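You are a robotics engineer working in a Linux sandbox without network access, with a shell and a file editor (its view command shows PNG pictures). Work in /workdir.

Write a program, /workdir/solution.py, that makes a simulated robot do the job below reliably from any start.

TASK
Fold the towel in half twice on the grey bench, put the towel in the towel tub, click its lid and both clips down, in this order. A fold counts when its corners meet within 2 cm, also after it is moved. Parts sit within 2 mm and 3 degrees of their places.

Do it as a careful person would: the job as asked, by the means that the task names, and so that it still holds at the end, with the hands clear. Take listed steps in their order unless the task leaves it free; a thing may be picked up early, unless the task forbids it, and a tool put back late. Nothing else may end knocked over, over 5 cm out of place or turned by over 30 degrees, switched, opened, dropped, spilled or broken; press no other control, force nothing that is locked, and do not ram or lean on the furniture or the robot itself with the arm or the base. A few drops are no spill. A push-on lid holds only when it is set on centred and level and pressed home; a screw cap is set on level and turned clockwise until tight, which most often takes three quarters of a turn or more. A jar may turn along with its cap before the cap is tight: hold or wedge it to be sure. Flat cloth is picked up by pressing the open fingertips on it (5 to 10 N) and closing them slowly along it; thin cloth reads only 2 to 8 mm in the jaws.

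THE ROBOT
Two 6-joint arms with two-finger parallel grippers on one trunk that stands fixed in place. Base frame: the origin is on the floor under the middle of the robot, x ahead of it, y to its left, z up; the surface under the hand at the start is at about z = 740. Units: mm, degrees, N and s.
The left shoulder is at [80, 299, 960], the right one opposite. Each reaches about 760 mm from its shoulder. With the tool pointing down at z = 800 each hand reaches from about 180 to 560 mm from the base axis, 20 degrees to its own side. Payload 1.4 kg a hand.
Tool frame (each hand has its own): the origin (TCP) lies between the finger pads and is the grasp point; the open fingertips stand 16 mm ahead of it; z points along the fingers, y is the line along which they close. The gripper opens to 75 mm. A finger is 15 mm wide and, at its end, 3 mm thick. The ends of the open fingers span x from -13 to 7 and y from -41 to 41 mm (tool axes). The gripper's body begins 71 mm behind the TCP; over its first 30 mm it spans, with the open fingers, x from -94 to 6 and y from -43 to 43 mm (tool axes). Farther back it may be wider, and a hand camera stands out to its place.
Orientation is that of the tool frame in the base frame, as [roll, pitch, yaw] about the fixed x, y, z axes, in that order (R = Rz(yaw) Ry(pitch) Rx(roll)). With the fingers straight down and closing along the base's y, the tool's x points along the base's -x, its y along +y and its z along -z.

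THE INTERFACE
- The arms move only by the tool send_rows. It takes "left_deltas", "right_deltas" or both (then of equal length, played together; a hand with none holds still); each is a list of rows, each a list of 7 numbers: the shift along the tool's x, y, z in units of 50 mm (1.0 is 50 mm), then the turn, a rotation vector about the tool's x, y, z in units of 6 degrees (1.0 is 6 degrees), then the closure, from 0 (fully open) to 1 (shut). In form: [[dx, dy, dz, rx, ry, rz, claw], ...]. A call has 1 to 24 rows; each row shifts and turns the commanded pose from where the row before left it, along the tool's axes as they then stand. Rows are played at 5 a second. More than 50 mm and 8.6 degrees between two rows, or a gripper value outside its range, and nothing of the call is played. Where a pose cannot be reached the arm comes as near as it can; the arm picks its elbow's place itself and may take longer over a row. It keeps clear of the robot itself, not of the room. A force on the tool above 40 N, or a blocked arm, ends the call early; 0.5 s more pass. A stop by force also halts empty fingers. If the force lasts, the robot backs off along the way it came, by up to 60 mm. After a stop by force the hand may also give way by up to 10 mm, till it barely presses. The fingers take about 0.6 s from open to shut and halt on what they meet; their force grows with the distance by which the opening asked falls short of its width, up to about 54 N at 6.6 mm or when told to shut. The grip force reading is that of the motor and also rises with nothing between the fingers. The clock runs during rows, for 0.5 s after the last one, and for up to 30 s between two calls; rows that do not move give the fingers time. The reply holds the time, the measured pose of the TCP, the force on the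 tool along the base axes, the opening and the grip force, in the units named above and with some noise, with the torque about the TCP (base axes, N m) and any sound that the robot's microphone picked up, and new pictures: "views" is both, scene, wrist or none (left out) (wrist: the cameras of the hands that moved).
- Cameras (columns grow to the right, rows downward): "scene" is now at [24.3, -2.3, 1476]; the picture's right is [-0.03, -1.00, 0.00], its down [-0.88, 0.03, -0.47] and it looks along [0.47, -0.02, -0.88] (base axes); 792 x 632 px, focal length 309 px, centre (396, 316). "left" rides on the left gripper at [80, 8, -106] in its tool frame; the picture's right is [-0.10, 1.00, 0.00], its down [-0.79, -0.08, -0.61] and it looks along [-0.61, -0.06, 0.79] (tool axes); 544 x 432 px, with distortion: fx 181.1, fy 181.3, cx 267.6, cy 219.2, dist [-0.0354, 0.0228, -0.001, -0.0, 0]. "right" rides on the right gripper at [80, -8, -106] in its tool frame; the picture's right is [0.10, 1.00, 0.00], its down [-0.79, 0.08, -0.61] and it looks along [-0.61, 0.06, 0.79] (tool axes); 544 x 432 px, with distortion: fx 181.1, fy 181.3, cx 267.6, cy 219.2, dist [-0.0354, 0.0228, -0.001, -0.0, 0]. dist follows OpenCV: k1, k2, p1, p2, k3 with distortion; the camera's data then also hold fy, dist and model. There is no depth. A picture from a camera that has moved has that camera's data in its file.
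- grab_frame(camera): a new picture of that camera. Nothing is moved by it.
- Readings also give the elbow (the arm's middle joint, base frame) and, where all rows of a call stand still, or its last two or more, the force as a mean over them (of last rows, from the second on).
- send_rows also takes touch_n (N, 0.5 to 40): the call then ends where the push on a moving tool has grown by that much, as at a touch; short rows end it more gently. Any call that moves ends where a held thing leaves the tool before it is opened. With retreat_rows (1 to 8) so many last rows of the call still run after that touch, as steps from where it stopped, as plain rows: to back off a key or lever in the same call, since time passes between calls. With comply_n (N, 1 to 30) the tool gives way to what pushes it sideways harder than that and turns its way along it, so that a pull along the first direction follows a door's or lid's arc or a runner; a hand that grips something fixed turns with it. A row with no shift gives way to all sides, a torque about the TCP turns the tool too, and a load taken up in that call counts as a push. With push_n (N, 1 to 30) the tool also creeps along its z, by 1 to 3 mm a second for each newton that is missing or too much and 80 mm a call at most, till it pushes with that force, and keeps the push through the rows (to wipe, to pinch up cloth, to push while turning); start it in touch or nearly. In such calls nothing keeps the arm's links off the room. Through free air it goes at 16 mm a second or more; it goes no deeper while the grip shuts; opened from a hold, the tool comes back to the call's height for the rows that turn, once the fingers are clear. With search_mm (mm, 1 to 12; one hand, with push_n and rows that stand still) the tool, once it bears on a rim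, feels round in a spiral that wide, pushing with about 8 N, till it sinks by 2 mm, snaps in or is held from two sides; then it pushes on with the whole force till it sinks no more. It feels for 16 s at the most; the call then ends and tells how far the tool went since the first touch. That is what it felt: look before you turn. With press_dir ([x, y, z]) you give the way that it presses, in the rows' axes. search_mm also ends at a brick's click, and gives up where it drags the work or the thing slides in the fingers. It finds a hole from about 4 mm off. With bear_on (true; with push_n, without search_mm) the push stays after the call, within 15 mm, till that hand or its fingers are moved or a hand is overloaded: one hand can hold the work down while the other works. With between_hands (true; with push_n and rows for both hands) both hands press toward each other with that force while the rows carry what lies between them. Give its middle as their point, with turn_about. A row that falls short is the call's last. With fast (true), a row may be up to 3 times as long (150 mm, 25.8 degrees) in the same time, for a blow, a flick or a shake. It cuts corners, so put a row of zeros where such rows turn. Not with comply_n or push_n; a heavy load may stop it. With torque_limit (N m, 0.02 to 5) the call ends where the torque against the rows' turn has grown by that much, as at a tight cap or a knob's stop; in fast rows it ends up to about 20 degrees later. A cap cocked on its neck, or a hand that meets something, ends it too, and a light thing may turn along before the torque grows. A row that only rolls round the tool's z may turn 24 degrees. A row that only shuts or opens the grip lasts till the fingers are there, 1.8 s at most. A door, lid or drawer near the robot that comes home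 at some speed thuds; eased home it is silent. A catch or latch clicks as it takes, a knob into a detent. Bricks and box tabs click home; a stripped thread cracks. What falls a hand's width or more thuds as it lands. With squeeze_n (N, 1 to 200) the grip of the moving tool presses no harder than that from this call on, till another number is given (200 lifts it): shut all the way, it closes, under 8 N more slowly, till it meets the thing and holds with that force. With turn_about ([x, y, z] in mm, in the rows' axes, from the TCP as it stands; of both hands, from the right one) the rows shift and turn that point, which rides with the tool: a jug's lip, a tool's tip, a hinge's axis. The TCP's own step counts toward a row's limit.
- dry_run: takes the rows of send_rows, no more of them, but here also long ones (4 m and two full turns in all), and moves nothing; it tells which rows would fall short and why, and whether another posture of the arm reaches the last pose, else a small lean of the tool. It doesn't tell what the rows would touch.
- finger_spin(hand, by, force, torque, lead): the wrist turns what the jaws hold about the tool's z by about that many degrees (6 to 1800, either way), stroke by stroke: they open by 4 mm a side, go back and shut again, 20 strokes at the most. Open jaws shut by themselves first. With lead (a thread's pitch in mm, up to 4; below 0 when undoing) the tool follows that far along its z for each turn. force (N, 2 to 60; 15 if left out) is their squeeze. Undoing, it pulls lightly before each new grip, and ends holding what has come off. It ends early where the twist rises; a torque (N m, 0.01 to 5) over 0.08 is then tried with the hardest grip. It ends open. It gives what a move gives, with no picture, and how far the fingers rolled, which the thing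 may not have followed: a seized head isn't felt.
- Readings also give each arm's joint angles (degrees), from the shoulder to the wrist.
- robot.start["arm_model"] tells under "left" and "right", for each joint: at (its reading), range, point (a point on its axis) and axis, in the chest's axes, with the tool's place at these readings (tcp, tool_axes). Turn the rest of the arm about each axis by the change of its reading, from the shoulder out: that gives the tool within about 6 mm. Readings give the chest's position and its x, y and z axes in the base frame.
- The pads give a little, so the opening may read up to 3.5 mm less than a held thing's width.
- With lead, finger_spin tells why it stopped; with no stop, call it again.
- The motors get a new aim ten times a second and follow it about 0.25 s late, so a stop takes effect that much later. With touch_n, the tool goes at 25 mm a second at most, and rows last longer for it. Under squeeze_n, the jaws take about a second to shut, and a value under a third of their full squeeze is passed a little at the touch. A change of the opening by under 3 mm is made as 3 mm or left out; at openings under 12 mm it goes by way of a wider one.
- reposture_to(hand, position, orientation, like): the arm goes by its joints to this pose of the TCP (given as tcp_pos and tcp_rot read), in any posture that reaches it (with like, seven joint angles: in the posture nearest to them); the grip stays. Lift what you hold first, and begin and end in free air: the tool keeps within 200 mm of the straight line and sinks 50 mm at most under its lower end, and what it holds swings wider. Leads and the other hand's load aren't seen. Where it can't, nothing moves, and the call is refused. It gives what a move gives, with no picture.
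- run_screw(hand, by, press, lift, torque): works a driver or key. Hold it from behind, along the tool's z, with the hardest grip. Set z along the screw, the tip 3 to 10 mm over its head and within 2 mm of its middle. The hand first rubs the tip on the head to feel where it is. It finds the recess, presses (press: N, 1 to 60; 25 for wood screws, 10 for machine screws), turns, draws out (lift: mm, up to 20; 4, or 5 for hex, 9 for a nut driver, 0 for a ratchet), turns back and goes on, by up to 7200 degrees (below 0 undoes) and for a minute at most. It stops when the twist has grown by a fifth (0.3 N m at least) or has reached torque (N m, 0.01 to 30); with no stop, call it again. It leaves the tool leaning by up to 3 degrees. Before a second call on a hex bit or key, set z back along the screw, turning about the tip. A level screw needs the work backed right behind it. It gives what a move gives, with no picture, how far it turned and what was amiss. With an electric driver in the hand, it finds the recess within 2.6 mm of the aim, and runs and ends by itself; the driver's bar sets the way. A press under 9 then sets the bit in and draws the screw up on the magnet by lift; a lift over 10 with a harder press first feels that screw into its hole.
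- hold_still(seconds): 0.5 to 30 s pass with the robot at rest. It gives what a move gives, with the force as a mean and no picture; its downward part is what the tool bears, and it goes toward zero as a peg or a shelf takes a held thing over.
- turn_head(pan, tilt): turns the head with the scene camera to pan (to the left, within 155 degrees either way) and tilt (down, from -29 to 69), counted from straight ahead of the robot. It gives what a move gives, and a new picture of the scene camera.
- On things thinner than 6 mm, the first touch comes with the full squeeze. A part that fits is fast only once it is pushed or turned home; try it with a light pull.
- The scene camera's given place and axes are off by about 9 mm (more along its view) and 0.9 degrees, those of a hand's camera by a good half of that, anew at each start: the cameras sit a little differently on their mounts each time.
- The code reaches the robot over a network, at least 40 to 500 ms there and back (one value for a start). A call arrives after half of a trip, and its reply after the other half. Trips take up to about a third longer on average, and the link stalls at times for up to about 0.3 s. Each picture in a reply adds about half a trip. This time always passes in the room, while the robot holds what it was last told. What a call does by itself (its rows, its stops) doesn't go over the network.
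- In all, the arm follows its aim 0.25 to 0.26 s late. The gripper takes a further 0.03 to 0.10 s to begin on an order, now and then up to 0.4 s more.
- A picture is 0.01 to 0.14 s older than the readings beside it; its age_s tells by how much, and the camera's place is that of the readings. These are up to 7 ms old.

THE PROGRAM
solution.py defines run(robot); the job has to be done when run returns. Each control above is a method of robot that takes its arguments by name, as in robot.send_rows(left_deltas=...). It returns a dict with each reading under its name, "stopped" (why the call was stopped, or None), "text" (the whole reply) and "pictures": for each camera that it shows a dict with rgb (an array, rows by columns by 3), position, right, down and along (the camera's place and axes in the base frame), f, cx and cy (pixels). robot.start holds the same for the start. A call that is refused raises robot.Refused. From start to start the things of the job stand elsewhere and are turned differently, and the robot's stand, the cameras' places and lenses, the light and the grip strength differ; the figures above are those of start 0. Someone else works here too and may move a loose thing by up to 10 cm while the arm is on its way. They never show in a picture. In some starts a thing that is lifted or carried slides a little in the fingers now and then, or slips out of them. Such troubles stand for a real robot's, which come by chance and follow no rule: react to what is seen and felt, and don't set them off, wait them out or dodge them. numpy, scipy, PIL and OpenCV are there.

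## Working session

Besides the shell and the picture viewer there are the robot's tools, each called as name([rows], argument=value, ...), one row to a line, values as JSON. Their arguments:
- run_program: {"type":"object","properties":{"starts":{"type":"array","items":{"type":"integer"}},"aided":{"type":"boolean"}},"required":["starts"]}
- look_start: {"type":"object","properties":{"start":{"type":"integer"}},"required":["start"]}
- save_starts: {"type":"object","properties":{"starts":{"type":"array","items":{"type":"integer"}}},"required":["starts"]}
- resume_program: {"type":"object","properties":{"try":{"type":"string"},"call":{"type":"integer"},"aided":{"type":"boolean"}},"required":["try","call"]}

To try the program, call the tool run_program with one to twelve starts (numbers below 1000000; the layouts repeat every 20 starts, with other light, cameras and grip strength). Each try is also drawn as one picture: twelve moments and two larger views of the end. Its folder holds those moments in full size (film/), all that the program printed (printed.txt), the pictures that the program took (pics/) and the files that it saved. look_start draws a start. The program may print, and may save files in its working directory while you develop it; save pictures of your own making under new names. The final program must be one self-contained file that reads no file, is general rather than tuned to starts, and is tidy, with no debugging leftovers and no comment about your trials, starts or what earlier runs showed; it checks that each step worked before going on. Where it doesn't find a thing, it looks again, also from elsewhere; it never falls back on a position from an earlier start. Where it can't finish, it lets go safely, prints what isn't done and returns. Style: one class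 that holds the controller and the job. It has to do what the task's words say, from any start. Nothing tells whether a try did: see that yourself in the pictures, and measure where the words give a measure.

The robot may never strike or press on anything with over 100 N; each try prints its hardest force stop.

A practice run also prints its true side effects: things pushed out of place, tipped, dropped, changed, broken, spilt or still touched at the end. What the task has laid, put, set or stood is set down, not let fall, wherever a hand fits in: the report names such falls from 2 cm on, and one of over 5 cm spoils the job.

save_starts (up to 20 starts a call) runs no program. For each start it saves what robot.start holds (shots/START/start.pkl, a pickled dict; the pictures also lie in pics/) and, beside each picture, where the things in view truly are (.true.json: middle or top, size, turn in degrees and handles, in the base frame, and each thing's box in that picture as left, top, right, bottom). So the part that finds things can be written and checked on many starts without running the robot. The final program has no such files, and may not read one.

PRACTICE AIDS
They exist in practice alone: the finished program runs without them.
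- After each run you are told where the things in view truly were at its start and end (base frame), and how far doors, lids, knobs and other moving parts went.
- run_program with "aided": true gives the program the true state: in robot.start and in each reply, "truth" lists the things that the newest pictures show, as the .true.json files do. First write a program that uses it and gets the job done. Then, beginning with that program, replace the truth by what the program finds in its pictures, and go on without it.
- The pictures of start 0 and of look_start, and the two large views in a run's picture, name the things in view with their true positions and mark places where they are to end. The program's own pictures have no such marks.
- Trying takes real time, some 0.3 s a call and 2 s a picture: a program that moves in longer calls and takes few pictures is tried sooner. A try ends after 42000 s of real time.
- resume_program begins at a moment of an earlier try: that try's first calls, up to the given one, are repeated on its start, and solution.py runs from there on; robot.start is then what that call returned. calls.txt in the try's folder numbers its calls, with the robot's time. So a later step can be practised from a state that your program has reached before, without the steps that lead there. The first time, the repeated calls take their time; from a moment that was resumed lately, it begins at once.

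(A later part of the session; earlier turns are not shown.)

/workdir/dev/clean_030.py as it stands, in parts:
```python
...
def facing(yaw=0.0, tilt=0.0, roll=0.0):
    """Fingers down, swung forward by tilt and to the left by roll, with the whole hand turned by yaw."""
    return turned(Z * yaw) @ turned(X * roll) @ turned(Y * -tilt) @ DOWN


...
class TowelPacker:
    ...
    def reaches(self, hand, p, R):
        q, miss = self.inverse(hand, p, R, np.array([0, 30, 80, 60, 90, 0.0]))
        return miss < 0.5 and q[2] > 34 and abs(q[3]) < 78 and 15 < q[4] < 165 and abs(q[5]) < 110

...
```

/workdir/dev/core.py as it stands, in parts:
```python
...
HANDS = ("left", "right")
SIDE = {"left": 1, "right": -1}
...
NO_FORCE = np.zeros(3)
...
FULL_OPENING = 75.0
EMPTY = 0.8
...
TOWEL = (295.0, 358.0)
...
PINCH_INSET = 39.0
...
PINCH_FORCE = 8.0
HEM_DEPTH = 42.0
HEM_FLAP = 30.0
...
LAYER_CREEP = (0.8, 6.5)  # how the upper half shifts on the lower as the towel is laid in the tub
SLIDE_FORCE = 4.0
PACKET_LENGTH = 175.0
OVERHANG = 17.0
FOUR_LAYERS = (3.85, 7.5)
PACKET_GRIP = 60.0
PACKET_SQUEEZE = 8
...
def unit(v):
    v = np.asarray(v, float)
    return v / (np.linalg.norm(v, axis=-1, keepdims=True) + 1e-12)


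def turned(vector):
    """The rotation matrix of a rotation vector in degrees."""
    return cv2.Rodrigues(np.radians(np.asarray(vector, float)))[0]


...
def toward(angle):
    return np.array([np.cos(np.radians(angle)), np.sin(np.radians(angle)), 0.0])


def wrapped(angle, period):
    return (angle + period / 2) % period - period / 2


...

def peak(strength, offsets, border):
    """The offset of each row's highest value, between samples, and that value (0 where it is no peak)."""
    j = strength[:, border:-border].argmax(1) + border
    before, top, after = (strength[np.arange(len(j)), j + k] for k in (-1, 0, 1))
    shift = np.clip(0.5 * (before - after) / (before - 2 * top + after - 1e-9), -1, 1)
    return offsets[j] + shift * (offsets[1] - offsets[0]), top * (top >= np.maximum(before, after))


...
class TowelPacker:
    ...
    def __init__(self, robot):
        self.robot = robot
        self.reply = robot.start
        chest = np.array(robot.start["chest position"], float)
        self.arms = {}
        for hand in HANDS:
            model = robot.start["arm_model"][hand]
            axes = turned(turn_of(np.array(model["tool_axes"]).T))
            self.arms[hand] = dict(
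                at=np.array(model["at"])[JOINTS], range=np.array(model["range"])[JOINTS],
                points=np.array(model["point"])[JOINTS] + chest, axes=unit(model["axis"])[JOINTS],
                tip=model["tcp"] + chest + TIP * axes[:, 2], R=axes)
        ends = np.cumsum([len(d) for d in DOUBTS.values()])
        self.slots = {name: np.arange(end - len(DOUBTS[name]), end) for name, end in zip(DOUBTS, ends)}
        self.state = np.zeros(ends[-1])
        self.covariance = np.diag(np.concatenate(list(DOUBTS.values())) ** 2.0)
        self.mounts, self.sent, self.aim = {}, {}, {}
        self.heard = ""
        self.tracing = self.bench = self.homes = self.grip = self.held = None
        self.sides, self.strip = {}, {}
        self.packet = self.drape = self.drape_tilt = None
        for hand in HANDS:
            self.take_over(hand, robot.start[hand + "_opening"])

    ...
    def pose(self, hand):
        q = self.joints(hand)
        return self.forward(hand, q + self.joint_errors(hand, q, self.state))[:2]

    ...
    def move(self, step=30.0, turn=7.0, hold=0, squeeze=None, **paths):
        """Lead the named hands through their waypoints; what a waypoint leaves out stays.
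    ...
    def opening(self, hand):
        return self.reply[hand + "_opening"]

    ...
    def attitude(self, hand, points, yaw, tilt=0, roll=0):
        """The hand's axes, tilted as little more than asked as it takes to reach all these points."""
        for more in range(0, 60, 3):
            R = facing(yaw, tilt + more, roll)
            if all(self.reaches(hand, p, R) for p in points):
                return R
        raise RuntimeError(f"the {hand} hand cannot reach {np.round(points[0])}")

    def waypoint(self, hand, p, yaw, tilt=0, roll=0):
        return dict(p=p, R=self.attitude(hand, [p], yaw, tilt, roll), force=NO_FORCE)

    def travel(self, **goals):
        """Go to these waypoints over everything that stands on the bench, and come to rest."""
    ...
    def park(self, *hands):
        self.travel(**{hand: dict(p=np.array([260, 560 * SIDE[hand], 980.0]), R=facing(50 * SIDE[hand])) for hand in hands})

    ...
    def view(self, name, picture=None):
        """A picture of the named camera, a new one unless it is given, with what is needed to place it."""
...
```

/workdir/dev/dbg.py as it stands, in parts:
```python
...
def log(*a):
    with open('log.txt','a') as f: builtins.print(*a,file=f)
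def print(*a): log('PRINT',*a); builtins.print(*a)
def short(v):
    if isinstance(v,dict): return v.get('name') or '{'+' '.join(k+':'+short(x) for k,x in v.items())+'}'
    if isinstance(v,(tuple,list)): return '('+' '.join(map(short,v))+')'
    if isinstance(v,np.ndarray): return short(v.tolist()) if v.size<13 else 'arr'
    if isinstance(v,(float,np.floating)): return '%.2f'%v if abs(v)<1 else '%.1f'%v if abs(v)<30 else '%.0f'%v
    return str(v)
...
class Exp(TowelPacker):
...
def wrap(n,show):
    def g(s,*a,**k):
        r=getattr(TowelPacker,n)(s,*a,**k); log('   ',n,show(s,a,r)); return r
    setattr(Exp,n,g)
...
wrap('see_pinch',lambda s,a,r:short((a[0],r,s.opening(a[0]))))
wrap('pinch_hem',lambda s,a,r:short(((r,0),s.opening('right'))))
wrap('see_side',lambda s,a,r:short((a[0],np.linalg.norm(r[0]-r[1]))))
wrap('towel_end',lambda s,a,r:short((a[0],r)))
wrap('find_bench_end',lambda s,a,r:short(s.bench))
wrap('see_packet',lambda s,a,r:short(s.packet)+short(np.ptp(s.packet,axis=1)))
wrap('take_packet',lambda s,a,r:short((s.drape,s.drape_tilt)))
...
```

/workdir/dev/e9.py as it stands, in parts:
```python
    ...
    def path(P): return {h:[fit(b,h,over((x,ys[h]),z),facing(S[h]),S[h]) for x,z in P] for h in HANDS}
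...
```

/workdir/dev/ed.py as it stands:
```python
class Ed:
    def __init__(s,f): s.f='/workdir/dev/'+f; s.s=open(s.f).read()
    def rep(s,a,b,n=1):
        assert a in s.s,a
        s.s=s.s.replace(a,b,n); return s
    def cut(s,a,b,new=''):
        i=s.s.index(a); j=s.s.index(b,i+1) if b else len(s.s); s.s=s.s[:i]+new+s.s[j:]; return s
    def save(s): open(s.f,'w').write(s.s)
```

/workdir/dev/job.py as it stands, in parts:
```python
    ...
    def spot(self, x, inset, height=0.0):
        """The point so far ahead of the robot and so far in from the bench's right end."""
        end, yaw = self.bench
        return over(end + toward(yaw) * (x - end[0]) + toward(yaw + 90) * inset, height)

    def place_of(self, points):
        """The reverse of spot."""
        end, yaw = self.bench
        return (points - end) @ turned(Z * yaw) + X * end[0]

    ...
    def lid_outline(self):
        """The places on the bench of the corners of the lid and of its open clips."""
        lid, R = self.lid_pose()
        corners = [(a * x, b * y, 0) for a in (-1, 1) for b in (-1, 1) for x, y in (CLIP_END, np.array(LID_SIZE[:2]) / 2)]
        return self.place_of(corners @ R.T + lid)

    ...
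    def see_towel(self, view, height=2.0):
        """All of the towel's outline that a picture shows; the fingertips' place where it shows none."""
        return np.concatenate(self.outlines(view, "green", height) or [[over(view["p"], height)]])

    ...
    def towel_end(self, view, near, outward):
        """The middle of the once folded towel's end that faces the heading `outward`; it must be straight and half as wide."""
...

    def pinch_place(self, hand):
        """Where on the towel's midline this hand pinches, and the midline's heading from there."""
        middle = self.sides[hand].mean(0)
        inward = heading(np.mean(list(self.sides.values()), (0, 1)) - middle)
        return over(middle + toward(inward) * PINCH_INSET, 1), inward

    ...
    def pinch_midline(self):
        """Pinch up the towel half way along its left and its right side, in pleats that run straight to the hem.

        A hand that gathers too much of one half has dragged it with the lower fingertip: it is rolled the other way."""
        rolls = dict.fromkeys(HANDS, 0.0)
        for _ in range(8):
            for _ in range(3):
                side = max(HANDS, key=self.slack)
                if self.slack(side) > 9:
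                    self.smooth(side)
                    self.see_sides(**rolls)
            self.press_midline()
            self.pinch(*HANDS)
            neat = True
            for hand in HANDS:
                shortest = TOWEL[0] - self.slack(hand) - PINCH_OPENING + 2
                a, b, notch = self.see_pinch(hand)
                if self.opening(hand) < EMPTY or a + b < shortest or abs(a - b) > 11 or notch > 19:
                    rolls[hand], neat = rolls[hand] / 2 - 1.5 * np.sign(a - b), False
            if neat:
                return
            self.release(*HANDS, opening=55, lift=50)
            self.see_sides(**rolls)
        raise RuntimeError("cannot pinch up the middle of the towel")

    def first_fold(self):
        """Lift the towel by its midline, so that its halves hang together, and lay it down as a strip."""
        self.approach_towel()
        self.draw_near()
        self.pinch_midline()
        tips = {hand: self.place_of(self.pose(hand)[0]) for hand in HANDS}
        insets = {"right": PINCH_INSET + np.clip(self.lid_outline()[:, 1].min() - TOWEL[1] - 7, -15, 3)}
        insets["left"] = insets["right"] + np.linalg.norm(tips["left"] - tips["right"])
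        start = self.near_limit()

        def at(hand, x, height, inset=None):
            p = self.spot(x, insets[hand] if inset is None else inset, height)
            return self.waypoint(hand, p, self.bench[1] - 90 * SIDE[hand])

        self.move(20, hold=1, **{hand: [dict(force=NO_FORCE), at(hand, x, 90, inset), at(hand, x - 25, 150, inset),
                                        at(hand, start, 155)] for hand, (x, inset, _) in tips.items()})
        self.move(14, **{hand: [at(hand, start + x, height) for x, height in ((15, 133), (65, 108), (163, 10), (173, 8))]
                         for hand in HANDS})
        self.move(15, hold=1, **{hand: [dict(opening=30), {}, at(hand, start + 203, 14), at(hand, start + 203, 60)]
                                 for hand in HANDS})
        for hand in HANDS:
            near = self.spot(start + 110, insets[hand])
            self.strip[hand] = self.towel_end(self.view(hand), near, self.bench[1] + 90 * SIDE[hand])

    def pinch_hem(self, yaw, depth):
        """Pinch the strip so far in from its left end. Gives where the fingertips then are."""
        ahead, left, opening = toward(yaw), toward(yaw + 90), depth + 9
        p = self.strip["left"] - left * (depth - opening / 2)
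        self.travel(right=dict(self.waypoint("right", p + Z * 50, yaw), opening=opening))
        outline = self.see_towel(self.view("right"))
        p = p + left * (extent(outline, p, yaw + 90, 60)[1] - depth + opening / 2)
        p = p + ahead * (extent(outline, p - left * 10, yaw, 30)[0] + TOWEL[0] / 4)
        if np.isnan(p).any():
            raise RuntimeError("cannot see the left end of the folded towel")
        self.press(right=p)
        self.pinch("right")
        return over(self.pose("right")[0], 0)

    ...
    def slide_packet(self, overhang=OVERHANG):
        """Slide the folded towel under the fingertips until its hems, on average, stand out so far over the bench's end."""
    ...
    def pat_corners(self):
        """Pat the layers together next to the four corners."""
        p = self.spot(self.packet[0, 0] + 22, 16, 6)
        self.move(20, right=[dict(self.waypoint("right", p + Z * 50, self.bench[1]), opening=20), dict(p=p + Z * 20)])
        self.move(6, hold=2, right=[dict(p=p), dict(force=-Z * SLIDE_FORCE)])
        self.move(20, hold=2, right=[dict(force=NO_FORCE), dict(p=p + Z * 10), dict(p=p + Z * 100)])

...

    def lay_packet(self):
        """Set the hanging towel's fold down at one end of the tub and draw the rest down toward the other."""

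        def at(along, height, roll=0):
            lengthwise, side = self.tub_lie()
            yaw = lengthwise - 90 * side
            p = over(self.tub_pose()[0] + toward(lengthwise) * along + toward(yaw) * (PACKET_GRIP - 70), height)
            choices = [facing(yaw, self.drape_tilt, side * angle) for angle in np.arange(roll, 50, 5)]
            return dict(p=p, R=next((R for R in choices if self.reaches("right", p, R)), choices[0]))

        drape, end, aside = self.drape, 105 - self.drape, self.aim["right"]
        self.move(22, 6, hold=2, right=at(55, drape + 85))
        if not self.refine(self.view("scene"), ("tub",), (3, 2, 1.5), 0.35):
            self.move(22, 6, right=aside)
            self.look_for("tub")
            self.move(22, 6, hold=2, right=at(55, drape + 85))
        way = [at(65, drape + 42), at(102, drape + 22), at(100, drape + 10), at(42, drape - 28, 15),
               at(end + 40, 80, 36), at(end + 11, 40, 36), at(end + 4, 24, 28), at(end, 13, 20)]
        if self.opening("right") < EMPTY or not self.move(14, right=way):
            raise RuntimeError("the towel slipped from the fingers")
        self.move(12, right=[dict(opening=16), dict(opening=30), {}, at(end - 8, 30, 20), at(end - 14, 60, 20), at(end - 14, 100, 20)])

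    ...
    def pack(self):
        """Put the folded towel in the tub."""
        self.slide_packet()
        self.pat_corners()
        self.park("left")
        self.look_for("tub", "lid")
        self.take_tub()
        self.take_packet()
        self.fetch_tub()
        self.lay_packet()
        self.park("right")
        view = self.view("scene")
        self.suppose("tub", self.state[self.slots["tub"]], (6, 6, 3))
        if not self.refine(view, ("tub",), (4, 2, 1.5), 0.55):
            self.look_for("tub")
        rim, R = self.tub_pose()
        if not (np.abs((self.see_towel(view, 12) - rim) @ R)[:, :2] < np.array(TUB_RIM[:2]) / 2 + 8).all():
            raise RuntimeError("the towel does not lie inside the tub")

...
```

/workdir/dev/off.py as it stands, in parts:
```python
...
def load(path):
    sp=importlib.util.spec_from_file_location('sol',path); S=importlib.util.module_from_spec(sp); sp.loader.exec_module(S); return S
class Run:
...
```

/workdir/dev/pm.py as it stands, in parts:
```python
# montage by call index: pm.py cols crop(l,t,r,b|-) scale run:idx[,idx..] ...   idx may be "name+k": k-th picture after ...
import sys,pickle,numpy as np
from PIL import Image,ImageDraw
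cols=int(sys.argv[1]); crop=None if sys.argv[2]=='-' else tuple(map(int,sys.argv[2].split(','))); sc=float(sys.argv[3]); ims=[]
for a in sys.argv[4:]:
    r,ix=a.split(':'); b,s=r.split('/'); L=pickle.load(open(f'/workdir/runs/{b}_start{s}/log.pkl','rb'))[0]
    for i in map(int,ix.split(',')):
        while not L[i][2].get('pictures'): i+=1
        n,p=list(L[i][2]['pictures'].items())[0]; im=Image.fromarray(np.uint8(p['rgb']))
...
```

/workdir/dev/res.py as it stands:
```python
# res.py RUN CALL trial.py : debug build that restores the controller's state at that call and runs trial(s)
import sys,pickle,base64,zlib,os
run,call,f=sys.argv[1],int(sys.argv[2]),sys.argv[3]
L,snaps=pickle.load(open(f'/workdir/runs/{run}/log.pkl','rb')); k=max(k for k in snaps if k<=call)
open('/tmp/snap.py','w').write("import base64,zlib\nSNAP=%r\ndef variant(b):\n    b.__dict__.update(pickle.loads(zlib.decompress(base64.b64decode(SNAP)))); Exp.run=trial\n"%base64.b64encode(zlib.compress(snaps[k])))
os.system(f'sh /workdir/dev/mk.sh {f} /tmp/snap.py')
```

View /workdir/pics/z.png

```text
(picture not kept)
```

```bash
cd /workdir/dev; cat > f7.py <<'E'
# accepted midline pinches against the first fold's result
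import sys,re,glob,numpy as np
R=[]
for b in sys.argv[1:]:
  for d in sorted(glob.glob(f'/workdir/runs/{b}_start*'),key=lambda d:int(d.split('start')[1])):
    try: txt=open(d+'/log.txt').read()
    except OSError: continue
    s=d.split('start')[1]
    if ' first_fold' not in txt: continue
    head=txt[:txt.index(' first_fold')]; P=re.findall(r'see_pinch \((\w+) \((\S+) (\S+) (\S+)\) (\S+)\)',head)
    f=re.findall(r'first_fold .*\| d (\d+) (\d+)',txt)
    if not f or len(P)<2: continue
    for k,(h,a,b_,n,o) in enumerate(P):
        if float(o)<10: R.append((float(n),f'{b}/{s}',h[0],a,b_,o,f[-1][h=='left'] if k>=len(P)-2 else '-'))
R.sort(); ok=[r for r in R if r[0]<5 and r[-1]!='-']
print(len(R),'pinches; notch<5 accepted:',len(ok),'worst',sorted((int(r[-1]),r[1],r[5]) for r in ok)[-6:],'openings',np.percentile([float(r[5]) for r in ok],[0,2,10,50,90,100]))
for r in R:
    if r[0]>=5: print(*r,end=' | ')
E
python3 f7.py 022 023 024 025 027 028 029 032; python3 pm.py 3 100,20,440,290 1.4 032/118:26,30,34 032/107:15 032/109:22 032/110:15
```

```text
144 pinches; notch<5 accepted: 27 worst [(8, '025/67', '1.8'), (8, '027/7', '1.8'), (8, '027/8', '1.8'), (8, '032/111', '1.9'), (9, '032/112', '1.8'), (17, '032/107', '2.0')] openings [1.8 1.8 1.8 1.9 2.  2. ]
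5.0 025/66 r 133 130 2.0 5 | 5.0 027/2 r 134 130 2.0 6 | 5.0 028/87 r 135 133 1.9 7 | 5.0 029/89 r 135 131 2.0 - | 5.1 027/13 r 134 132 1.8 6 | 5.1 029/92 r 132 133 1.7 7 | 5.1 032/114 r 132 130 1.9 7 | 5.2 027/0 r 133 131 1.9 5 | 5.2 027/16 r 133 131 1.8 9 | 5.2 027/5 r 133 131 1.9 7 | 5.3 027/19 r 134 130 2.0 5 | 5.3 032/108 r 133 131 1.9 7 | 5.4 028/96 l 129 133 1.9 5 | 5.4 029/105 r 133 130 1.7 7 | 5.4 032/108 l 130 128 1.9 8 | 5.4 032/111 r 133 130 2.0 - | 5.5 025/67 r 133 130 1.8 7 | 5.5 032/106 r 134 130 2.0 8 | 5.6 028/80 l 127 132 2.0 5 | 5.6 029/86 r 132 130 1.9 7 | 5.7 025/75 r 132 132 1.9 9 | 5.7 028/90 r 134 132 1.9 6 | 5.7 029/81 r 133 130 1.8 8 | 5.7 029/94 r 133 131 2.0 7 | 5.7 032/113 r 132 131 2.0 6 | 5.8 025/74 r 132 131 2.0 9 | 5.8 027/4 r 132 130 1.8 5 | 5.8 032/106 l 131 131 2.0 8 | 6.0 025/77 r 135 132 2.1 7 | 6.0 027/10 r 132 132 2.0 6 | 6.0 028/83 r 134 132 2.2 7 | 6.0 029/91 r 132 130 1.9 8 | 6.0 029/92 l 129 130 2.0 5 | 6.1 027/5 l 130 130 1.9 5 | 6.1 028/82 r 133 131 1.8 7 | 6.1 029/84 r 134 130 2.0 5 | 6.1 032/115 r 133 132 1.8 8 | 6.1 032/117 l 128 133 2.0 6 | 6.2 028/85 r 132 131 2.1 7 | 6.3 028/79 l 130 129 1.8 5 | 6.4 029/88 l 130 128 1.9 7 | 6.5 028/99 r 132 131 2.1 7 | 6.5 029/81 l 130 128 1.8 8 | 6.6 025/63 r 133 131 2.2 8 | 6.7 025/69 r 134 129 2.2 - | 6.7 027/8 l 128 129 1.8 7 | 6.7 032/114 l 130 131 1.9 8 | 6.8 025/71 r 133 129 2.1 10 | 6.8 028/99 l 131 130 1.8 9 | 6.8 032/109 r 134 129 2.2 8 | 6.8 032/112 l 129 129 1.8 7 | 6.8 032/118 r 133 129 2.2 9 | 6.9 029/95 r 132 131 2.0 8 | 6.9 029/98 r 132 130 2.0 7 | 7.0 025/69 r 133 129 2.0 - | 7.0 028/90 l 130 130 1.9 8 | 7.1 029/105 l 129 128 2.0 7 | 7.2 027/1 r 133 130 1.9 7 | 7.2 027/19 l 130 128 1.7 8 | 7.2 028/85 l 129 127 1.9 6 | 7.2 029/86 l 130 126 1.8 6 | 7.3 027/16 l 129 129 2.0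 5 | 7.5 027/6 l 131 126 1.8 4 | 7.5 028/78 r 132 131 2.0 9 | 7.6 029/94 l 130 128 2.0 7 | 8.0 027/0 l 129 128 1.9 5 | 8.1 025/66 l 130 126 1.8 6 | 8.1 025/74 l 129 128 2.0 6 | 8.1 027/4 l 129 109 2.0 - | 8.1 028/80 r 132 129 2.0 - | 8.1 028/82 l 130 127 2.1 6 | 8.1 029/91 l 128 129 1.9 7 | 8.2 032/110 l 131 127 2.1 5 | 8.6 027/4 r 131 130 2.0 - | 8.6 029/98 l 128 128 2.0 8 | 8.8 032/113 l 129 128 2.0 5 | 9.2 027/10 l 131 128 2.0 5 | 9.3 025/71 l 130 128 1.8 7 | 9.3 027/4 l 146 119 6.2 - | 9.4 028/96 r 132 129 1.9 - | 9.4 029/93 l 128 128 2.0 5 | 9.4 032/115 l 129 127 2.0 5 | 9.5 029/84 l 129 129 2.0 5 | 9.6 027/13 l 129 128 2.0 5 | 9.6 032/109 l 128 128 1.9 8 | 9.9 025/75 l 129 126 1.9 8 | 9.9 027/4 l 126 131 2.0 6 | 9.9 028/83 l 131 127 1.9 3 | 10.0 032/118 l 129 128 2.0 10 | 10.1 028/78 l 132 129 2.0 8 | 10.3 029/95 l 129 126 2.0 7 | 10.4 025/63 l 127 129 2.2 4 | 10.6 027/1 l 130 126 1.9 5 | 12.5 029/92 r 132 111 2.0 - | 15.6 032/107 l 130 129 1.3 40 | 16.7 032/111 l 132 126 1.9 7 | 18.0 029/89 l 132 127 1.8 7 | 18.7 032/111 l 120 119 2.0 - | 19.2 025/69 l 128 121 1.8 - | 19.5 029/89 l 121 117 2.0 - | 20.8 032/111 l 122 140 1.6 - | 23.5 029/89 l 121 141 1.6 - | 26.5 032/117 l 130 124 1.8 - | 27.4 025/68 l 128 109 2.0 - | 32.0 025/72 r 130 125 1.8 - | 36.0 027/2 l 128 103 1.4 - | 
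```

View /workdir/pics/z.png

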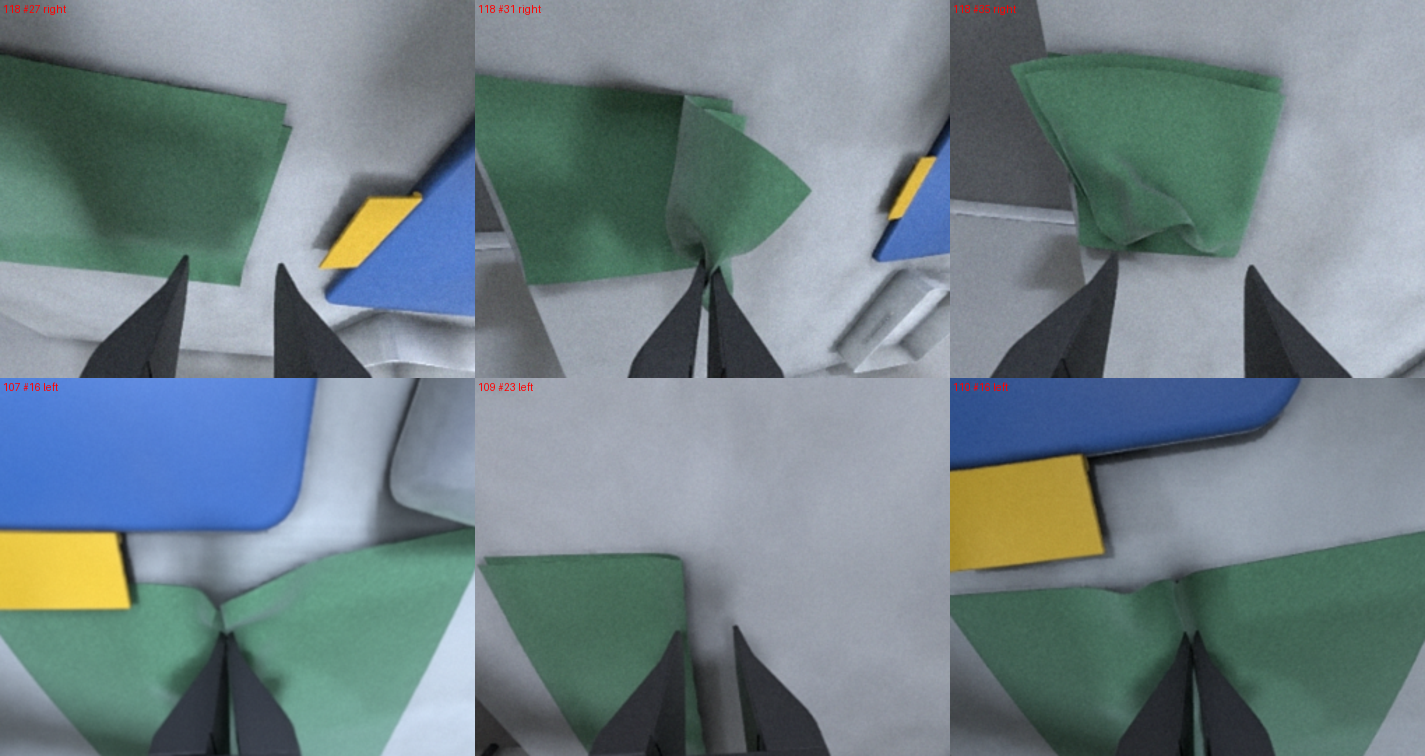

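```bash
cd /workdir/dev; cp clean_030.py ../solution.py; cat off.py; cat mock.py | head -90
```

```text
import pickle,numpy as np,sys,importlib.util
np.set_printoptions(precision=1,suppress=True,linewidth=200)
def load(path):
    sp=importlib.util.spec_from_file_location('sol',path); S=importlib.util.module_from_spec(sp); sp.loader.exec_module(S); return S
class Run:
    def __init__(s,S,d):
        s.L,s.snaps=pickle.load(open(f'/workdir/runs/{d}/log.pkl','rb')); s.start=s.L[0][2]; s.Refused=Exception; s.b=S.TowelPacker(s)
    def at(s,i):
        s.b.reply=next(r for n,_,r in s.L[i::-1] if n!='grab_frame')
    def view(s,i,name=None):
        s.at(i); P=s.L[i][2]['pictures']; name=name or list(P)[0]; return s.b.view(name,P[name])
    def truth(s,i,name):
        return next(x for _,_,r in s.L[i::-1] for x in r.get('truth') or [] if x['name']==name and 'centre' in x)
    def corners(s,i): return np.array(s.truth(i,'towel')['own_corners'])
# kinematic robot + idealised perception: catches logic and reach errors
import sys,json,os,traceback
from off import *
from scipy.spatial.transform import Rotation as Rot
os.system('cat /workdir/dev/core.py /workdir/dev/job.py > /tmp/m.py'); S=load('/tmp/m.py'); globals().update({k:v for k,v in vars(S).items() if not k.startswith('__')})
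S.STIFFNESS=S.STIFFNESS*1e3
def poly(c): return np.concatenate([np.linspace(c[i],c[(i+1)%4],200) for i in range(4)])
class Fake:
    class Refused(Exception): pass
    def __init__(s,n):
        s.start=pickle.load(open(f'/workdir/shots/{n}/start.pkl','rb')); s.r=dict(s.start); s.notes=[]
    def note(s,t):
        f=sys._getframe(1)
        while f.f_code.co_name in('send_rows','play','move','travel'): f=f.f_back
        if not s.notes or s.notes[-1][0]!=(f.f_code.co_name,t[:6]): s.notes.append(((f.f_code.co_name,t[:6]),t))
    def send_rows(s,**k):
        r=dict(s.r); r['text']=''; r['stopped']=None; b=s.b; P={}
        for h in HANDS:
            p=np.array(r[h+'_tcp_pos']); R=Rot.from_euler('xyz',r[h+'_tcp_rot'],degrees=True).as_matrix(); q=np.array(r[h+'_joint angles'])[JOINTS]; P[h]=[]
            for row in k.get(h+'_deltas',[]):
                assert np.isfinite(row).all()
                p=p+R@row[:3]*50; R=R@turned(np.array(row[3:6])*6); r[h+'_opening']=max(b.thick[h],75*(1-row[6])); q0=q; q,e=b.inverse(h,p+16*R[:,2],R,q); n=len(k[h+'_deltas'])
                if e>1 or q[2]<17 or q[2]>165: s.note(f'reach {h} {p} {q} {e:.0f}')
                if np.abs(q-q0).max()>30: s.note(f'jump {h} {p} {q-q0}')
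                t,_,pts,_=b.forward(h,q); ch=[*pts[1:5],t,p+R@[90,0,-115]]; P[h].append(np.concatenate([np.linspace(u,v,5) for u,v in zip(ch,ch[1:])]))
                if min(x[0] for x in ch[2:])<200 and p[2]<900: s.note(f'stand {h} {p}')
            if not P[h]: t,_,pts,_=b.forward(h,q); ch=[*pts[1:5],t,p+R@[90,0,-115]]; P[h]=[np.concatenate([np.linspace(u,v,5) for u,v in zip(ch,ch[1:])])]*24
            r[h+'_tcp_pos']=p.tolist(); r[h+'_tcp_rot']=Rot.from_matrix(R).as_euler('xyz',degrees=True).tolist(); r[h+'_joint angles']=np.insert(q,2,0).tolist()
        d=min(np.linalg.norm(u[:,None]-v,axis=2).min() for u,v in zip(P['left'],P['right']))
        if d<130: s.note(f'arms {d:.0f}')
        if min(b.aim[h]['force'][2] for h in HANDS)<-10: r['text']='heard: snap click'
        r['t']+=n*.2+.7; s.r=r; return r
class M(TowelPacker):
    def __init__(s,n):
        f=Fake(n); super().__init__(f); f.b=s; s.thick={'left':2,'right':2}
        T={x['name']:x for x in json.load(open(f'/workdir/shots/{n}/pics/000_scene.true.json'))['things']}
        s.c=np.array(T['towel']['own_corners']); s.ye=T['grey bench']['top'][1]-650; s.wall=T['grey bench']['top'][0]+280
        s.W={k:[np.array([*T[m]['centre'][:2],740.]),turned(Z*T[m]['yaw'])] for k,m in(('lid','blue tub lid'),('tub','towel tub'))}; s.att={}; s.tub0=s.W['tub']; s.on=False
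    def view(s,name,picture=None): return dict(name=name,p=np.zeros(3))
    def sync(s,k):
        p,R=s.W[k]; s.state[s.slots[k]]=(*p[:2],heading(R[:,0])) if k=='tub' else (*(p-Z*740),0,0,heading(R[:,0])); return .5
    def find_lid(s,v,*a): return s.sync('lid')
    def find_tub(s,v): return s.sync('tub')
    def find_towel(s,v): s.tracing=v,0,0; return True
    def refine(s,v,things,*a): [s.sync(k) for k in things if k!='towel']; return .5
    def find_bench_end(s,v,near): s.bench=np.array([400,s.ye,740.]),0.; return True
    def see_towel(s,v,height=2): return poly(s.c)
    def smooth(s,h):
        a=s.sides[h].copy(); r=super().smooth(h); s.c[1]=s.c[0]+s.c[2]-s.c[3]; s.c=s.c+(s.sides[h]-a)[0]; return r
    def rect(s,x0,x1,y0,y1): s.c=np.array([(x0,y0,741),(x1,y0,741),(x1,y1,741),(x0,y1,741.)])
    def play(s,aims,o):
        f=sys._getframe(2); name=f.f_code.co_name; was={h:s.aim[h]['opening'] for h in HANDS}; before=s.pose('right')[0]
        if name=='take_handle': s.thick['left']=15
        n=super().play(aims,o); tip,R=s.pose('left')
        for k,(a,A) in s.att.items(): s.W[k]=[tip+R@a,R@A]
        if s.aim['left']['opening']>0: s.att={}
        elif was['left']>0: s.att={k:(R.T@(s.W[k][0]-tip),R.T@s.W[k][1]) for k in {'take_tub':['tub'],'take_handle':['lid']+['tub']*s.on}.get(name,[])}
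        if name=='set_lid' and 'snap' in s.heard: s.on=True; s.att['tub']=(R.T@(s.W['tub'][0]-tip),R.T@s.W['tub'][1]); s.robot.note('lid %s %.0f'%(s.W['lid'][0]-s.W['tub'][0],wrapped(heading(s.W['lid'][1][:,0])-heading(s.W['tub'][1][:,0]),180)))
        if was['right']==0 and s.aim['right']['opening']>0:
            x,y,_=before
            if name in('first_fold','lay_strip'): s.rect(x-137,x+11,y-40,y+318); s.thick['right']=4.5
            if name=='second_fold': s.c[2:,1]-=176
            if name=='lay_packet': x,y,_=s.W['tub'][0]; s.rect(x-70,x+70,y-70,y+70); s.robot.note('T*%s tilt %.0f/%.0f'%(s.W['tub'][0][:2].round(),s.drape_tilt,np.degrees(np.arcsin(-s.aim['right']['R'][2,0]))))
        if name=='slide_packet' and any(a['right']['force'].any() for a in aims): s.c[:,1]+=s.pose('right')[0][1]-before[1]
        return n
for n in map(int,sys.argv[1:]) if sys.argv[1:] else range(20):
    S.print=lambda *a:a[0].startswith('The towel lies') or print(*a)
    b=M(n)
    try: b.run()
    except Exception: print(traceback.format_exc()); break
    print(n,'t%.0f'%b.reply['t'],'home',(b.W['tub'][0]-b.tub0[0])[:2].round(),'%.0f'%wrapped(heading(b.W['tub'][1][:,0])-heading(b.tub0[1][:,0]),360),[k[0]+': '+t for k,t in b.robot.notes])
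```

```bash
cd /workdir/dev; cat > /tmp/r.py <<'E'
import sys; sys.path.insert(0,'/workdir/dev')
from off import *
import json
S=load('/workdir/dev/clean_030.py'); b=Run(S,'032_start118').b
for x in (390,425):
  for roll in (-20,-30,-45):
    print(x,roll,[(t,max([y for y in range(-200,200,5) if b.reaches('right',np.array([x,y,752.]),S.facing(0,t,roll))],default=None)) for t in (0,15,25,35)])
print('twist',[(x,y,[a for a in range(-150,151,10) if b.reaches('right',np.array([x,y,746.]),S.facing(a))][::-1][::100]+[a for a in range(-150,151,10) if b.reaches('right',np.array([x,y,746.]),S.facing(a))][:1]) for x in (400,435) for y in (-85,-135,-285)])
for n in range(20):
    T={x['name']:x for x in json.load(open(f'/workdir/shots/{n}/pics/000_scene.true.json'))['things']}; print(n,np.array(T['grey bench']['top'][:2])-[280,655],end='; ')
print(b.arms['right']['range'])
E
python3 /tmp/r.py
```

```text
390 -20 [(0, -35), (15, 40), (25, 70), (35, 100)]
390 -30 [(0, -95), (15, -15), (25, 30), (35, 60)]
390 -45 [(0, -180), (15, -95), (25, -50), (35, -5)]
425 -20 [(0, -70), (15, 10), (25, 50), (35, 85)]
425 -30 [(0, -125), (15, -35), (25, 10), (35, 45)]
425 -45 [(0, None), (15, -110), (25, -60), (35, -10)]
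twist [(400, -85, [140, -80]), (400, -135, [140, -90]), (400, -285, [110, -110]), (435, -85, [140, -80]), (435, -135, [130, -90]), (435, -285, [110, -110])]
0 [ 189. -305.]; 1 [ 189. -305.]; 2 [ 139. -405.]; 3 [ 239. -405.]; 4 [ 189. -355.]; 5 [ 239. -255.]; 6 [ 189. -355.]; 7 [ 189. -355.]; 8 [ 189. -355.]; 9 [ 239. -255.]; 10 [ 189. -355.]; 11 [ 239. -355.]; 12 [ 189. -305.]; 13 [ 239. -255.]; 14 [ 239. -355.]; 15 [ 289. -355.]; 16 [ 189. -305.]; 17 [ 189. -405.]; 18 [ 239. -205.]; 19 [ 189. -405.]; [[-148.  173.]
 [ -88.  118.]
 [   2.  175.]
 [ -88.   88.]
 [   2.  178.]
 [-118.  118.]]
```

```bash
cd /workdir/dev; python3 - <<'E'
from ed import Ed
e=Ed('job.py')
e.rep('''        for _ in range(8):
            for _ in range(3):
                side = max''','''        for attempt in range(8):
            for _ in range(3):
                side = max''').rep("if self.opening(hand) < EMPTY or a + b < shortest or abs(a - b) > 11 or notch > 19:","if not self.holds(hand, 2) or a + b < shortest or abs(a - b) > 11 or notch > 13 + attempt:")
e.rep('''        insets = {"right": PINCH_INSET + np.clip(self.lid_outline()[:, 1].min() - TOWEL[1] - 7, -15, 3)}
''','''        insets = {"right": PINCH_INSET - OVERHANG}
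''')
e.rep('''        for hand in HANDS:
            near = self.spot(start + 110, insets[hand])
            self.strip[hand] = self.towel_end(self.view(hand), near, self.bench[1] + 90 * SIDE[hand])
''','''        for hand in HANDS:
            self.towel_end(self.view(hand), self.spot(start + 110, insets[hand]), self.bench[1] + 90 * SIDE[hand])
        self.layers, self.hems = 2, (np.array([start + 110, -OVERHANG, 0]), 0)
''')
e.rep('''    def pinch_place(self, hand):''','''    def holds(self, hand, layers):
        return THICKNESS[layers][0] < self.opening(hand) < THICKNESS[layers][1]

    def pinch_place(self, hand):''')
e.cut('    def pinch_hem(','    def lay_packet(','''    def see_folded(self):
        """Measure the folded towel's size, and the place and turn of its right end on the bench."""
        x, inset, _ = self.hems[0]
        self.travel(right=dict(self.waypoint("right", self.spot(x + 25, inset + 80, 110), self.bench[1]), opening=FULL_OPENING))
        middle, turn, self.size = box_round(self.place_of(self.see_towel(self.view("right"), 1.5 * self.layers)))
        wider, longer = self.size - (TOWEL[0] / 2, TOWEL[1] * 2 / self.layers)
        stagger = 2 if self.layers == 2 else self.size[1] - PACKET_LENGTH
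        self.hems = middle + toward(turn + 90) * (stagger - self.size[1] / 2), turn
        hangs_over = middle[1] - self.size[1] / 2 < -10
        if abs(wider) > 28 or not (-70 if hangs_over else -28) < longer < 28:
            raise RuntimeError("the corners of the towel do not meet")

    def slide_folded(self, start, end, yaws):
        """Slide the folded towel under the fingertips from one place to another, turning the hand from yaw to yaw."""
        start, end = self.spot(*start[:2], 1.5 * self.layers), self.spot(*end[:2], 1.5 * self.layers)
        way = [dict(p=start + (end - start) * t, R=facing(self.bench[1] + yaws[0] + (yaws[1] - yaws[0]) * t)) for t in (0, 0.5, 1)]
        drag = unit(end - start) * SLIDE_FORCE / 2 / (1 + abs(yaws[1] - yaws[0]) / 45)
        self.move(20, 8, right=[dict(way[0], p=start + Z * 50), dict(p=start + Z * 15)])
        self.move(8, right=[way[0], dict(force=-Z * SLIDE_FORCE), dict(force=drag - Z * SLIDE_FORCE), *way[1:], {},
                            dict(force=NO_FORCE), dict(p=end + Z * 24)])

    def slide_to_edge(self, overhang):
        """Slide the folded towel until its hems, on average, stand out so far over the bench's end, and square to it."""
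        for _ in range(3):
            hems, turn = self.hems
            if abs(hems[1] + overhang) < 3.5 and abs(turn) < 4:
                return
            behind = max(overhang, -hems[1]) + FULL_OPENING / 2 + 16
            self.slide_folded(hems + toward(turn + 90) * behind - X * 5, (hems[0] - 5, behind - overhang + 3), (turn, 0))
            self.see_folded()

    def take_hems(self, ahead):
        """Grip all layers by their faces where they overhang the bench, so far ahead of their middle, and lift them a little.

        Gives the fingertips' place in the towel, from the middle of its hems."""
        for more, height in ((0, 2), (4, 0), (8, -3), (0, 0)):
            self.slide_to_edge(OVERHANG + more)
            hems, turn = self.hems
            x = hems[0] + ahead
            p, outside = self.spot(x, -4, height), self.spot(x, -36, height)
            R = self.attitude("right", [p, outside], self.bench[1] + turn, 15, 55)
            self.move(35, 8, right=[dict(p=outside + Z * 60, R=R, opening=FULL_OPENING), dict(p=outside)])
            self.move(10, right=[dict(p=p - Z * 2), {}] + [dict(p=p - Z * opening / 30, opening=opening) for opening in (60, 48, 36, 24)])
            self.move(hold=4, squeeze=PACKET_SQUEEZE, right=dict(opening=0))
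            grip = (self.place_of(self.pose("right")[0]) - hems) @ turned(Z * turn)
            self.drape_tilt = np.degrees(np.arcsin(R[:, 2] @ toward(self.bench[1] + turn)))
            if self.holds("right", self.layers) and self.carry((x, 0, 25, 50)):
                return grip
            self.move(10, right=[dict(p=p + Z * 4, R=R), dict(opening=30), {}, dict(p=outside)])
            self.see_folded()
        raise RuntimeError("cannot grip all layers of the folded towel")

    def carry(self, *places, turn=0.0):
        """Lead the held hems through these places, each with a height and a roll. True where all layers stay in the jaws."""
        way = [self.waypoint("right", self.spot(x, inset, height), self.bench[1] + turn, self.drape_tilt, roll)
               for x, inset, height, roll in places]
        return self.move(16, hold=1, right=way) and self.holds("right", self.layers)

    def second_fold(self):
        """Lift the strip's right end, which draws its left end near, and lay the one on the other."""
        self.park("left")
        self.see_folded()
        ahead, depth, _ = self.take_hems(-STRIP_GRIP)
        x = self.hems[0][0] + ahead
        if not self.carry((x, 12, 80, 30), (x, 5, 160, 15), (x, 0, 200, 10), (x, 45, 165, 0)):
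            raise RuntimeError("the towel slipped from the fingers")
        outline = self.place_of(self.see_towel(self.view("right")))
        middle, turn, size = box_round(outline[outline[:, 1] > outline[:, 1].max() - 80])
        left = toward(turn + 90)
        goal = middle + toward(turn) * ahead + left * (size[1] / 2 - depth)

        def near_goal(*places):
            return [(*(goal + left * along)[:2], height, roll) for along, height, roll in places]

        self.carry(*near_goal((-95, 135, -15), (-45, 90, -28), (-14, 42, -30), (-5, 24, -26), (0, 13, -20)), turn=turn)
        self.move(right=[dict(opening=16), dict(opening=30), {}])
        self.carry(*near_goal((8, 30, -20), (14, 60, -20)), turn=turn)
        self.layers, self.hems = 4, (goal - left * (PACKET_LENGTH - depth), turn)
        self.see_folded()

    def turn_packet(self):
        """Turn the twice folded towel half round under the fingertips, so that its hems come to the bench's end."""
        fold, turn = self.hems
        middle = fold + toward(turn + 90) * (PACKET_LENGTH - self.size[1] / 2)
        self.slide_folded(middle, (middle[0], self.size[1] / 2 - OVERHANG), (turn + 100, -80))
        self.see_folded()

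    def take_packet(self):
        """Take up the twice folded towel by its hems, and let it hang."""
        self.drape = PACKET_LENGTH - self.take_hems(PACKET_GRIP)[1]
        x = self.hems[0][0] + PACKET_GRIP
        if not self.carry((x, 22, 80, 25), (x, 90, 155, 0), (x, 120, self.drape + 30, 0), (x, 90, self.drape + 85, 0)):
            raise RuntimeError("the towel slipped from the fingers")

''')
e.rep("toward(yaw) * (PACKET_GRIP - 70)","toward(yaw) * (PACKET_GRIP - 5)")
e.rep('''        self.slide_packet()
        self.pat_corners()
        self.park("left")
''','''        self.turn_packet()
        self.slide_to_edge(OVERHANG)
''').save()
c=Ed('core.py')
c.cut('HEM_DEPTH =','SLIDE_FORCE').rep('FOUR_LAYERS = (3.85, 7.5)\nPACKET_GRIP = 60.0','THICKNESS = {2: (1.5, 3.2), 4: (3.75, 7.5)}\nSTRIP_GRIP = 10.0\nPACKET_GRIP = 17.0')
c.rep('''def peak(''','''def box_round(outline):
    """The middle, the turn, and the two sizes of the smallest rectangle round an outline."""
    turn = wrapped(cv2.minAreaRect(np.float32(outline[:, :2]))[2], 90)
    local = outline @ turned(Z * turn)
    return turned(Z * turn) @ (local.min(0) + local.max(0)) / 2, turn, np.ptp(local, axis=0)[:2]


def peak(''').rep('''        self.sides, self.strip = {}, {}
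        self.packet = self.drape = self.drape_tilt = None
''','''        self.sides, self.layers = {}, 1
        self.hems = self.size = self.drape = self.drape_tilt = None
''').save()
d=Ed('dbg.py')
d.cut("wrap('pinch_hem'","wrap('see_side'").rep("wrap('see_packet',lambda s,a,r:short(s.packet)+short(np.ptp(s.packet,axis=1)))","wrap('see_folded',lambda s,a,r:short(s.hems)+short(s.size))\nwrap('take_hems',lambda s,a,r:short(r))").save()
E
cat > t_f2.py <<'E'

def trial(s):
    Exp.EXTRA={'carry':['right','scene']}
    s.layers=2; s.hems=(s.place_of(s.strip['right']),0)
    s.second_fold(); s.turn_packet(); s.slide_to_edge(OVERHANG)
E
python3 res.py 032_start106 23 t_f2.py
```

```text
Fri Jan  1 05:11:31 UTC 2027
```

resume_program(try="032_start106", call=23, aided=true)

```text
start 106: the program ran to its end; ended at 144 s after 42 calls; force stops 0; side effects: none; picture: runs/033_start106/film.png
truly, at the start (base frame, mm): towel middle [389.0, -155.0, 742.0], its own corners [[247.0, -332.0, 743.0], [527.0, -331.0, 741.0], [538.0, 20.0, 741.0], [243.0, 21.0, 741.0]], 95% lying open; grey bench top [469.0, 300.0, 740.0], turned -90.0 degrees; towel tub top [614.0, 160.0, 744.0], turned 168.0 degrees; towel tub middle [614.0, 160.0, 769.0], turned 168.0 degrees; blue tub lid middle [332.0, 173.0, 758.0], turned -92.0 degrees; right tub clip middle [327.0, 40.0, 754.0], turned to 99.9 degrees (shut 0.0, open 100.0); crumpled t-shirt middle [372.0, 495.0, 770.0], its own corners (two of the hem, then the upper outer ends) [[295.0, 515.0, 742.0], [361.0, 466.0, 744.0], [360.0, 409.0, 741.0], [317.0, 584.0, 741.0]], the middle of its top edge [471.0, 470.0, 749.0], 18% lying open; left tub clip middle [337.0, 305.0, 754.0], turned to 99.9 degrees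 (shut 0.0, open 100.0); folded orange t-shirt middle [372.0, 785.0, 771.0], turned -89.0 degrees; folded orange t-shirt middle [381.0, 778.0, 750.0], turned -91.0 degrees
truly, at the end (base frame, mm): towel middle [407.0, -285.0, 744.0], its own corners [[479.0, -373.0, 737.0], [475.0, -370.0, 743.0], [475.0, -368.0, 734.0], [481.0, -365.0, 740.0]], 26% lying open; grey bench top [469.0, 300.0, 740.0], turned -90.0 degrees; towel tub top [614.0, 160.0, 744.0], turned 168.0 degrees; towel tub middle [614.0, 160.0, 769.0], turned 168.0 degrees; blue tub lid middle [332.0, 173.0, 758.0], turned -92.0 degrees; crumpled t-shirt middle [372.0, 495.0, 770.0], its own corners (two of the hem, then the upper outer ends) [[295.0, 515.0, 742.0], [361.0, 466.0, 744.0], [360.0, 409.0, 741.0], [317.0, 584.0, 741.0]], the middle of its top edge [471.0, 470.0, 749.0], 18% lying open; folded orange t-shirt middle [372.0, 785.0, 771.0], turned -89.0 degrees; folded orange t-shirt middle [381.0, 778.0, 750.0], turned -91.0 degrees; left tub clip middle [337.0, 305.0, 754.0], turned to 99.9 degrees (shut 0.0, open 100.0); right tub clip middle [327.0, 40.0, 754.0], turned to 99.9 degrees (shut 0.0, open 100.0)
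truly, parts that move: right tub clip turns from 0 (shut) to 100 (open) degrees: 99.9 at the start, 99.9 to 99.9 on the way, 99.9 at the end; left tub clip turns from 0 (shut) to 100 (open) degrees: 99.9 at the start, 99.9 to 99.9 on the way, 99.9 at the end
```

```bash
cd /workdir/dev; cut -c1-135 ../runs/033_start106/log.txt | grep -v "| $"; python3 pm.py 3 70,0,510,300 1.08 033/106:3,18,22,31,36,41
```

```text
#1 t60 r7 park  l(260 559 240) e1 o75.1 | d 8 8 356 359 x361 c0(328 -351 746) c3(330 5.0 742) top 755 tub(614 160 769 168 0) lid(332 17
    see_folded ((409 -0.32 3.0) -0.16)(155 367)
#5 t70 r59 slide_folded  r(403 -295 25.0) e2 o74.7 | d 8 8 356 359 x361 c0(327 -365 745) c3(325 -9.0 742) top 756
    see_folded ((409 -13.7 3.0) 0.51)(155 374)
#10 t82 r121 take_hems  r(399 -351 8.8) e9 o3.2 | d 8 8 354 357 x359 c0(330 -369 749) c3(323 -15.0 742) top 756
#11 t84 r144 take_hems  r(401 -387 3.4) e2 o30.2 | d 8 8 356 357 x361 c0(330 -371 743) c3(323 -15.0 742) top 756
    see_folded ((411 -19.4 3.0) 1.1)(154 374)
#15 t96 r192 take_hems  r(401 -356 -1.4) e1 o23.0 | d 7 8 355 357 x360 c0(329 -370 743) c3(323 -15.0 742) top 756
#16 t99 r230 take_hems  r(403 -352 10.2) e12 o3.1 | d 8 8 356 358 x361 c0(331 -373 748) c3(323 -17.0 742) top 756
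#19 t101 r256 carry  r(401 -351 23.4) e2 o3.1 | d 8 8 352 355 x357 c0(329 -371 764) c3(323 -19.0 742) top 771
    take_hems (-8.3 20.0 7.2)
#22 t106 r320 carry  r(403 -306 164) e1 o3.1 | d 6 8 246 253 x251 c0(332 -312 918) c3(323 -139 742) top 921
#26 t111 r374 carry  r(395 -154 14.8) e2 o3.1 | d 9 7 18 23 x23 c0(327 -130 759) c3(324 -136 742) top 767
#27 t113 r389 second_fold  r(396 -153 13.6) e2 o30.1 | d 6 7 10 7 x11 c0(327 -126 744) c3(324 -136 742) top 763
#30 t115 r403 carry  r(393 -140 58) e3 o30.1 | d 6 7 9 5 x9 c0(326 -127 742) c3(324 -136 741) top 763
    see_folded ((408 52 6.0) 1.7)(153 184)
#35 t132 r491 slide_folded  r(405 -275 28.0) e3 o75.1 | d 7 7 9 6 x10 c0(479 -362 742) c3(481 -353 741) top 762
    see_folded ((413 -6.9 6.0) 1.6)(155 184)
#39 t141 r531 slide_folded  r(406 -296 28.2) e2 o75.1 | d 7 9 8 9 x8 c0(479 -373 737) c3(481 -365 740) top 762
    see_folded ((413 -15.2 6.0) 0.28)(155 184)
END d 7 9 8 9 x8 c0(479 -373 737) c3(481 -365 740) top 762 tub(614 160 769 168 0) lid(332 173 750 -92 0) clips 100 100
```

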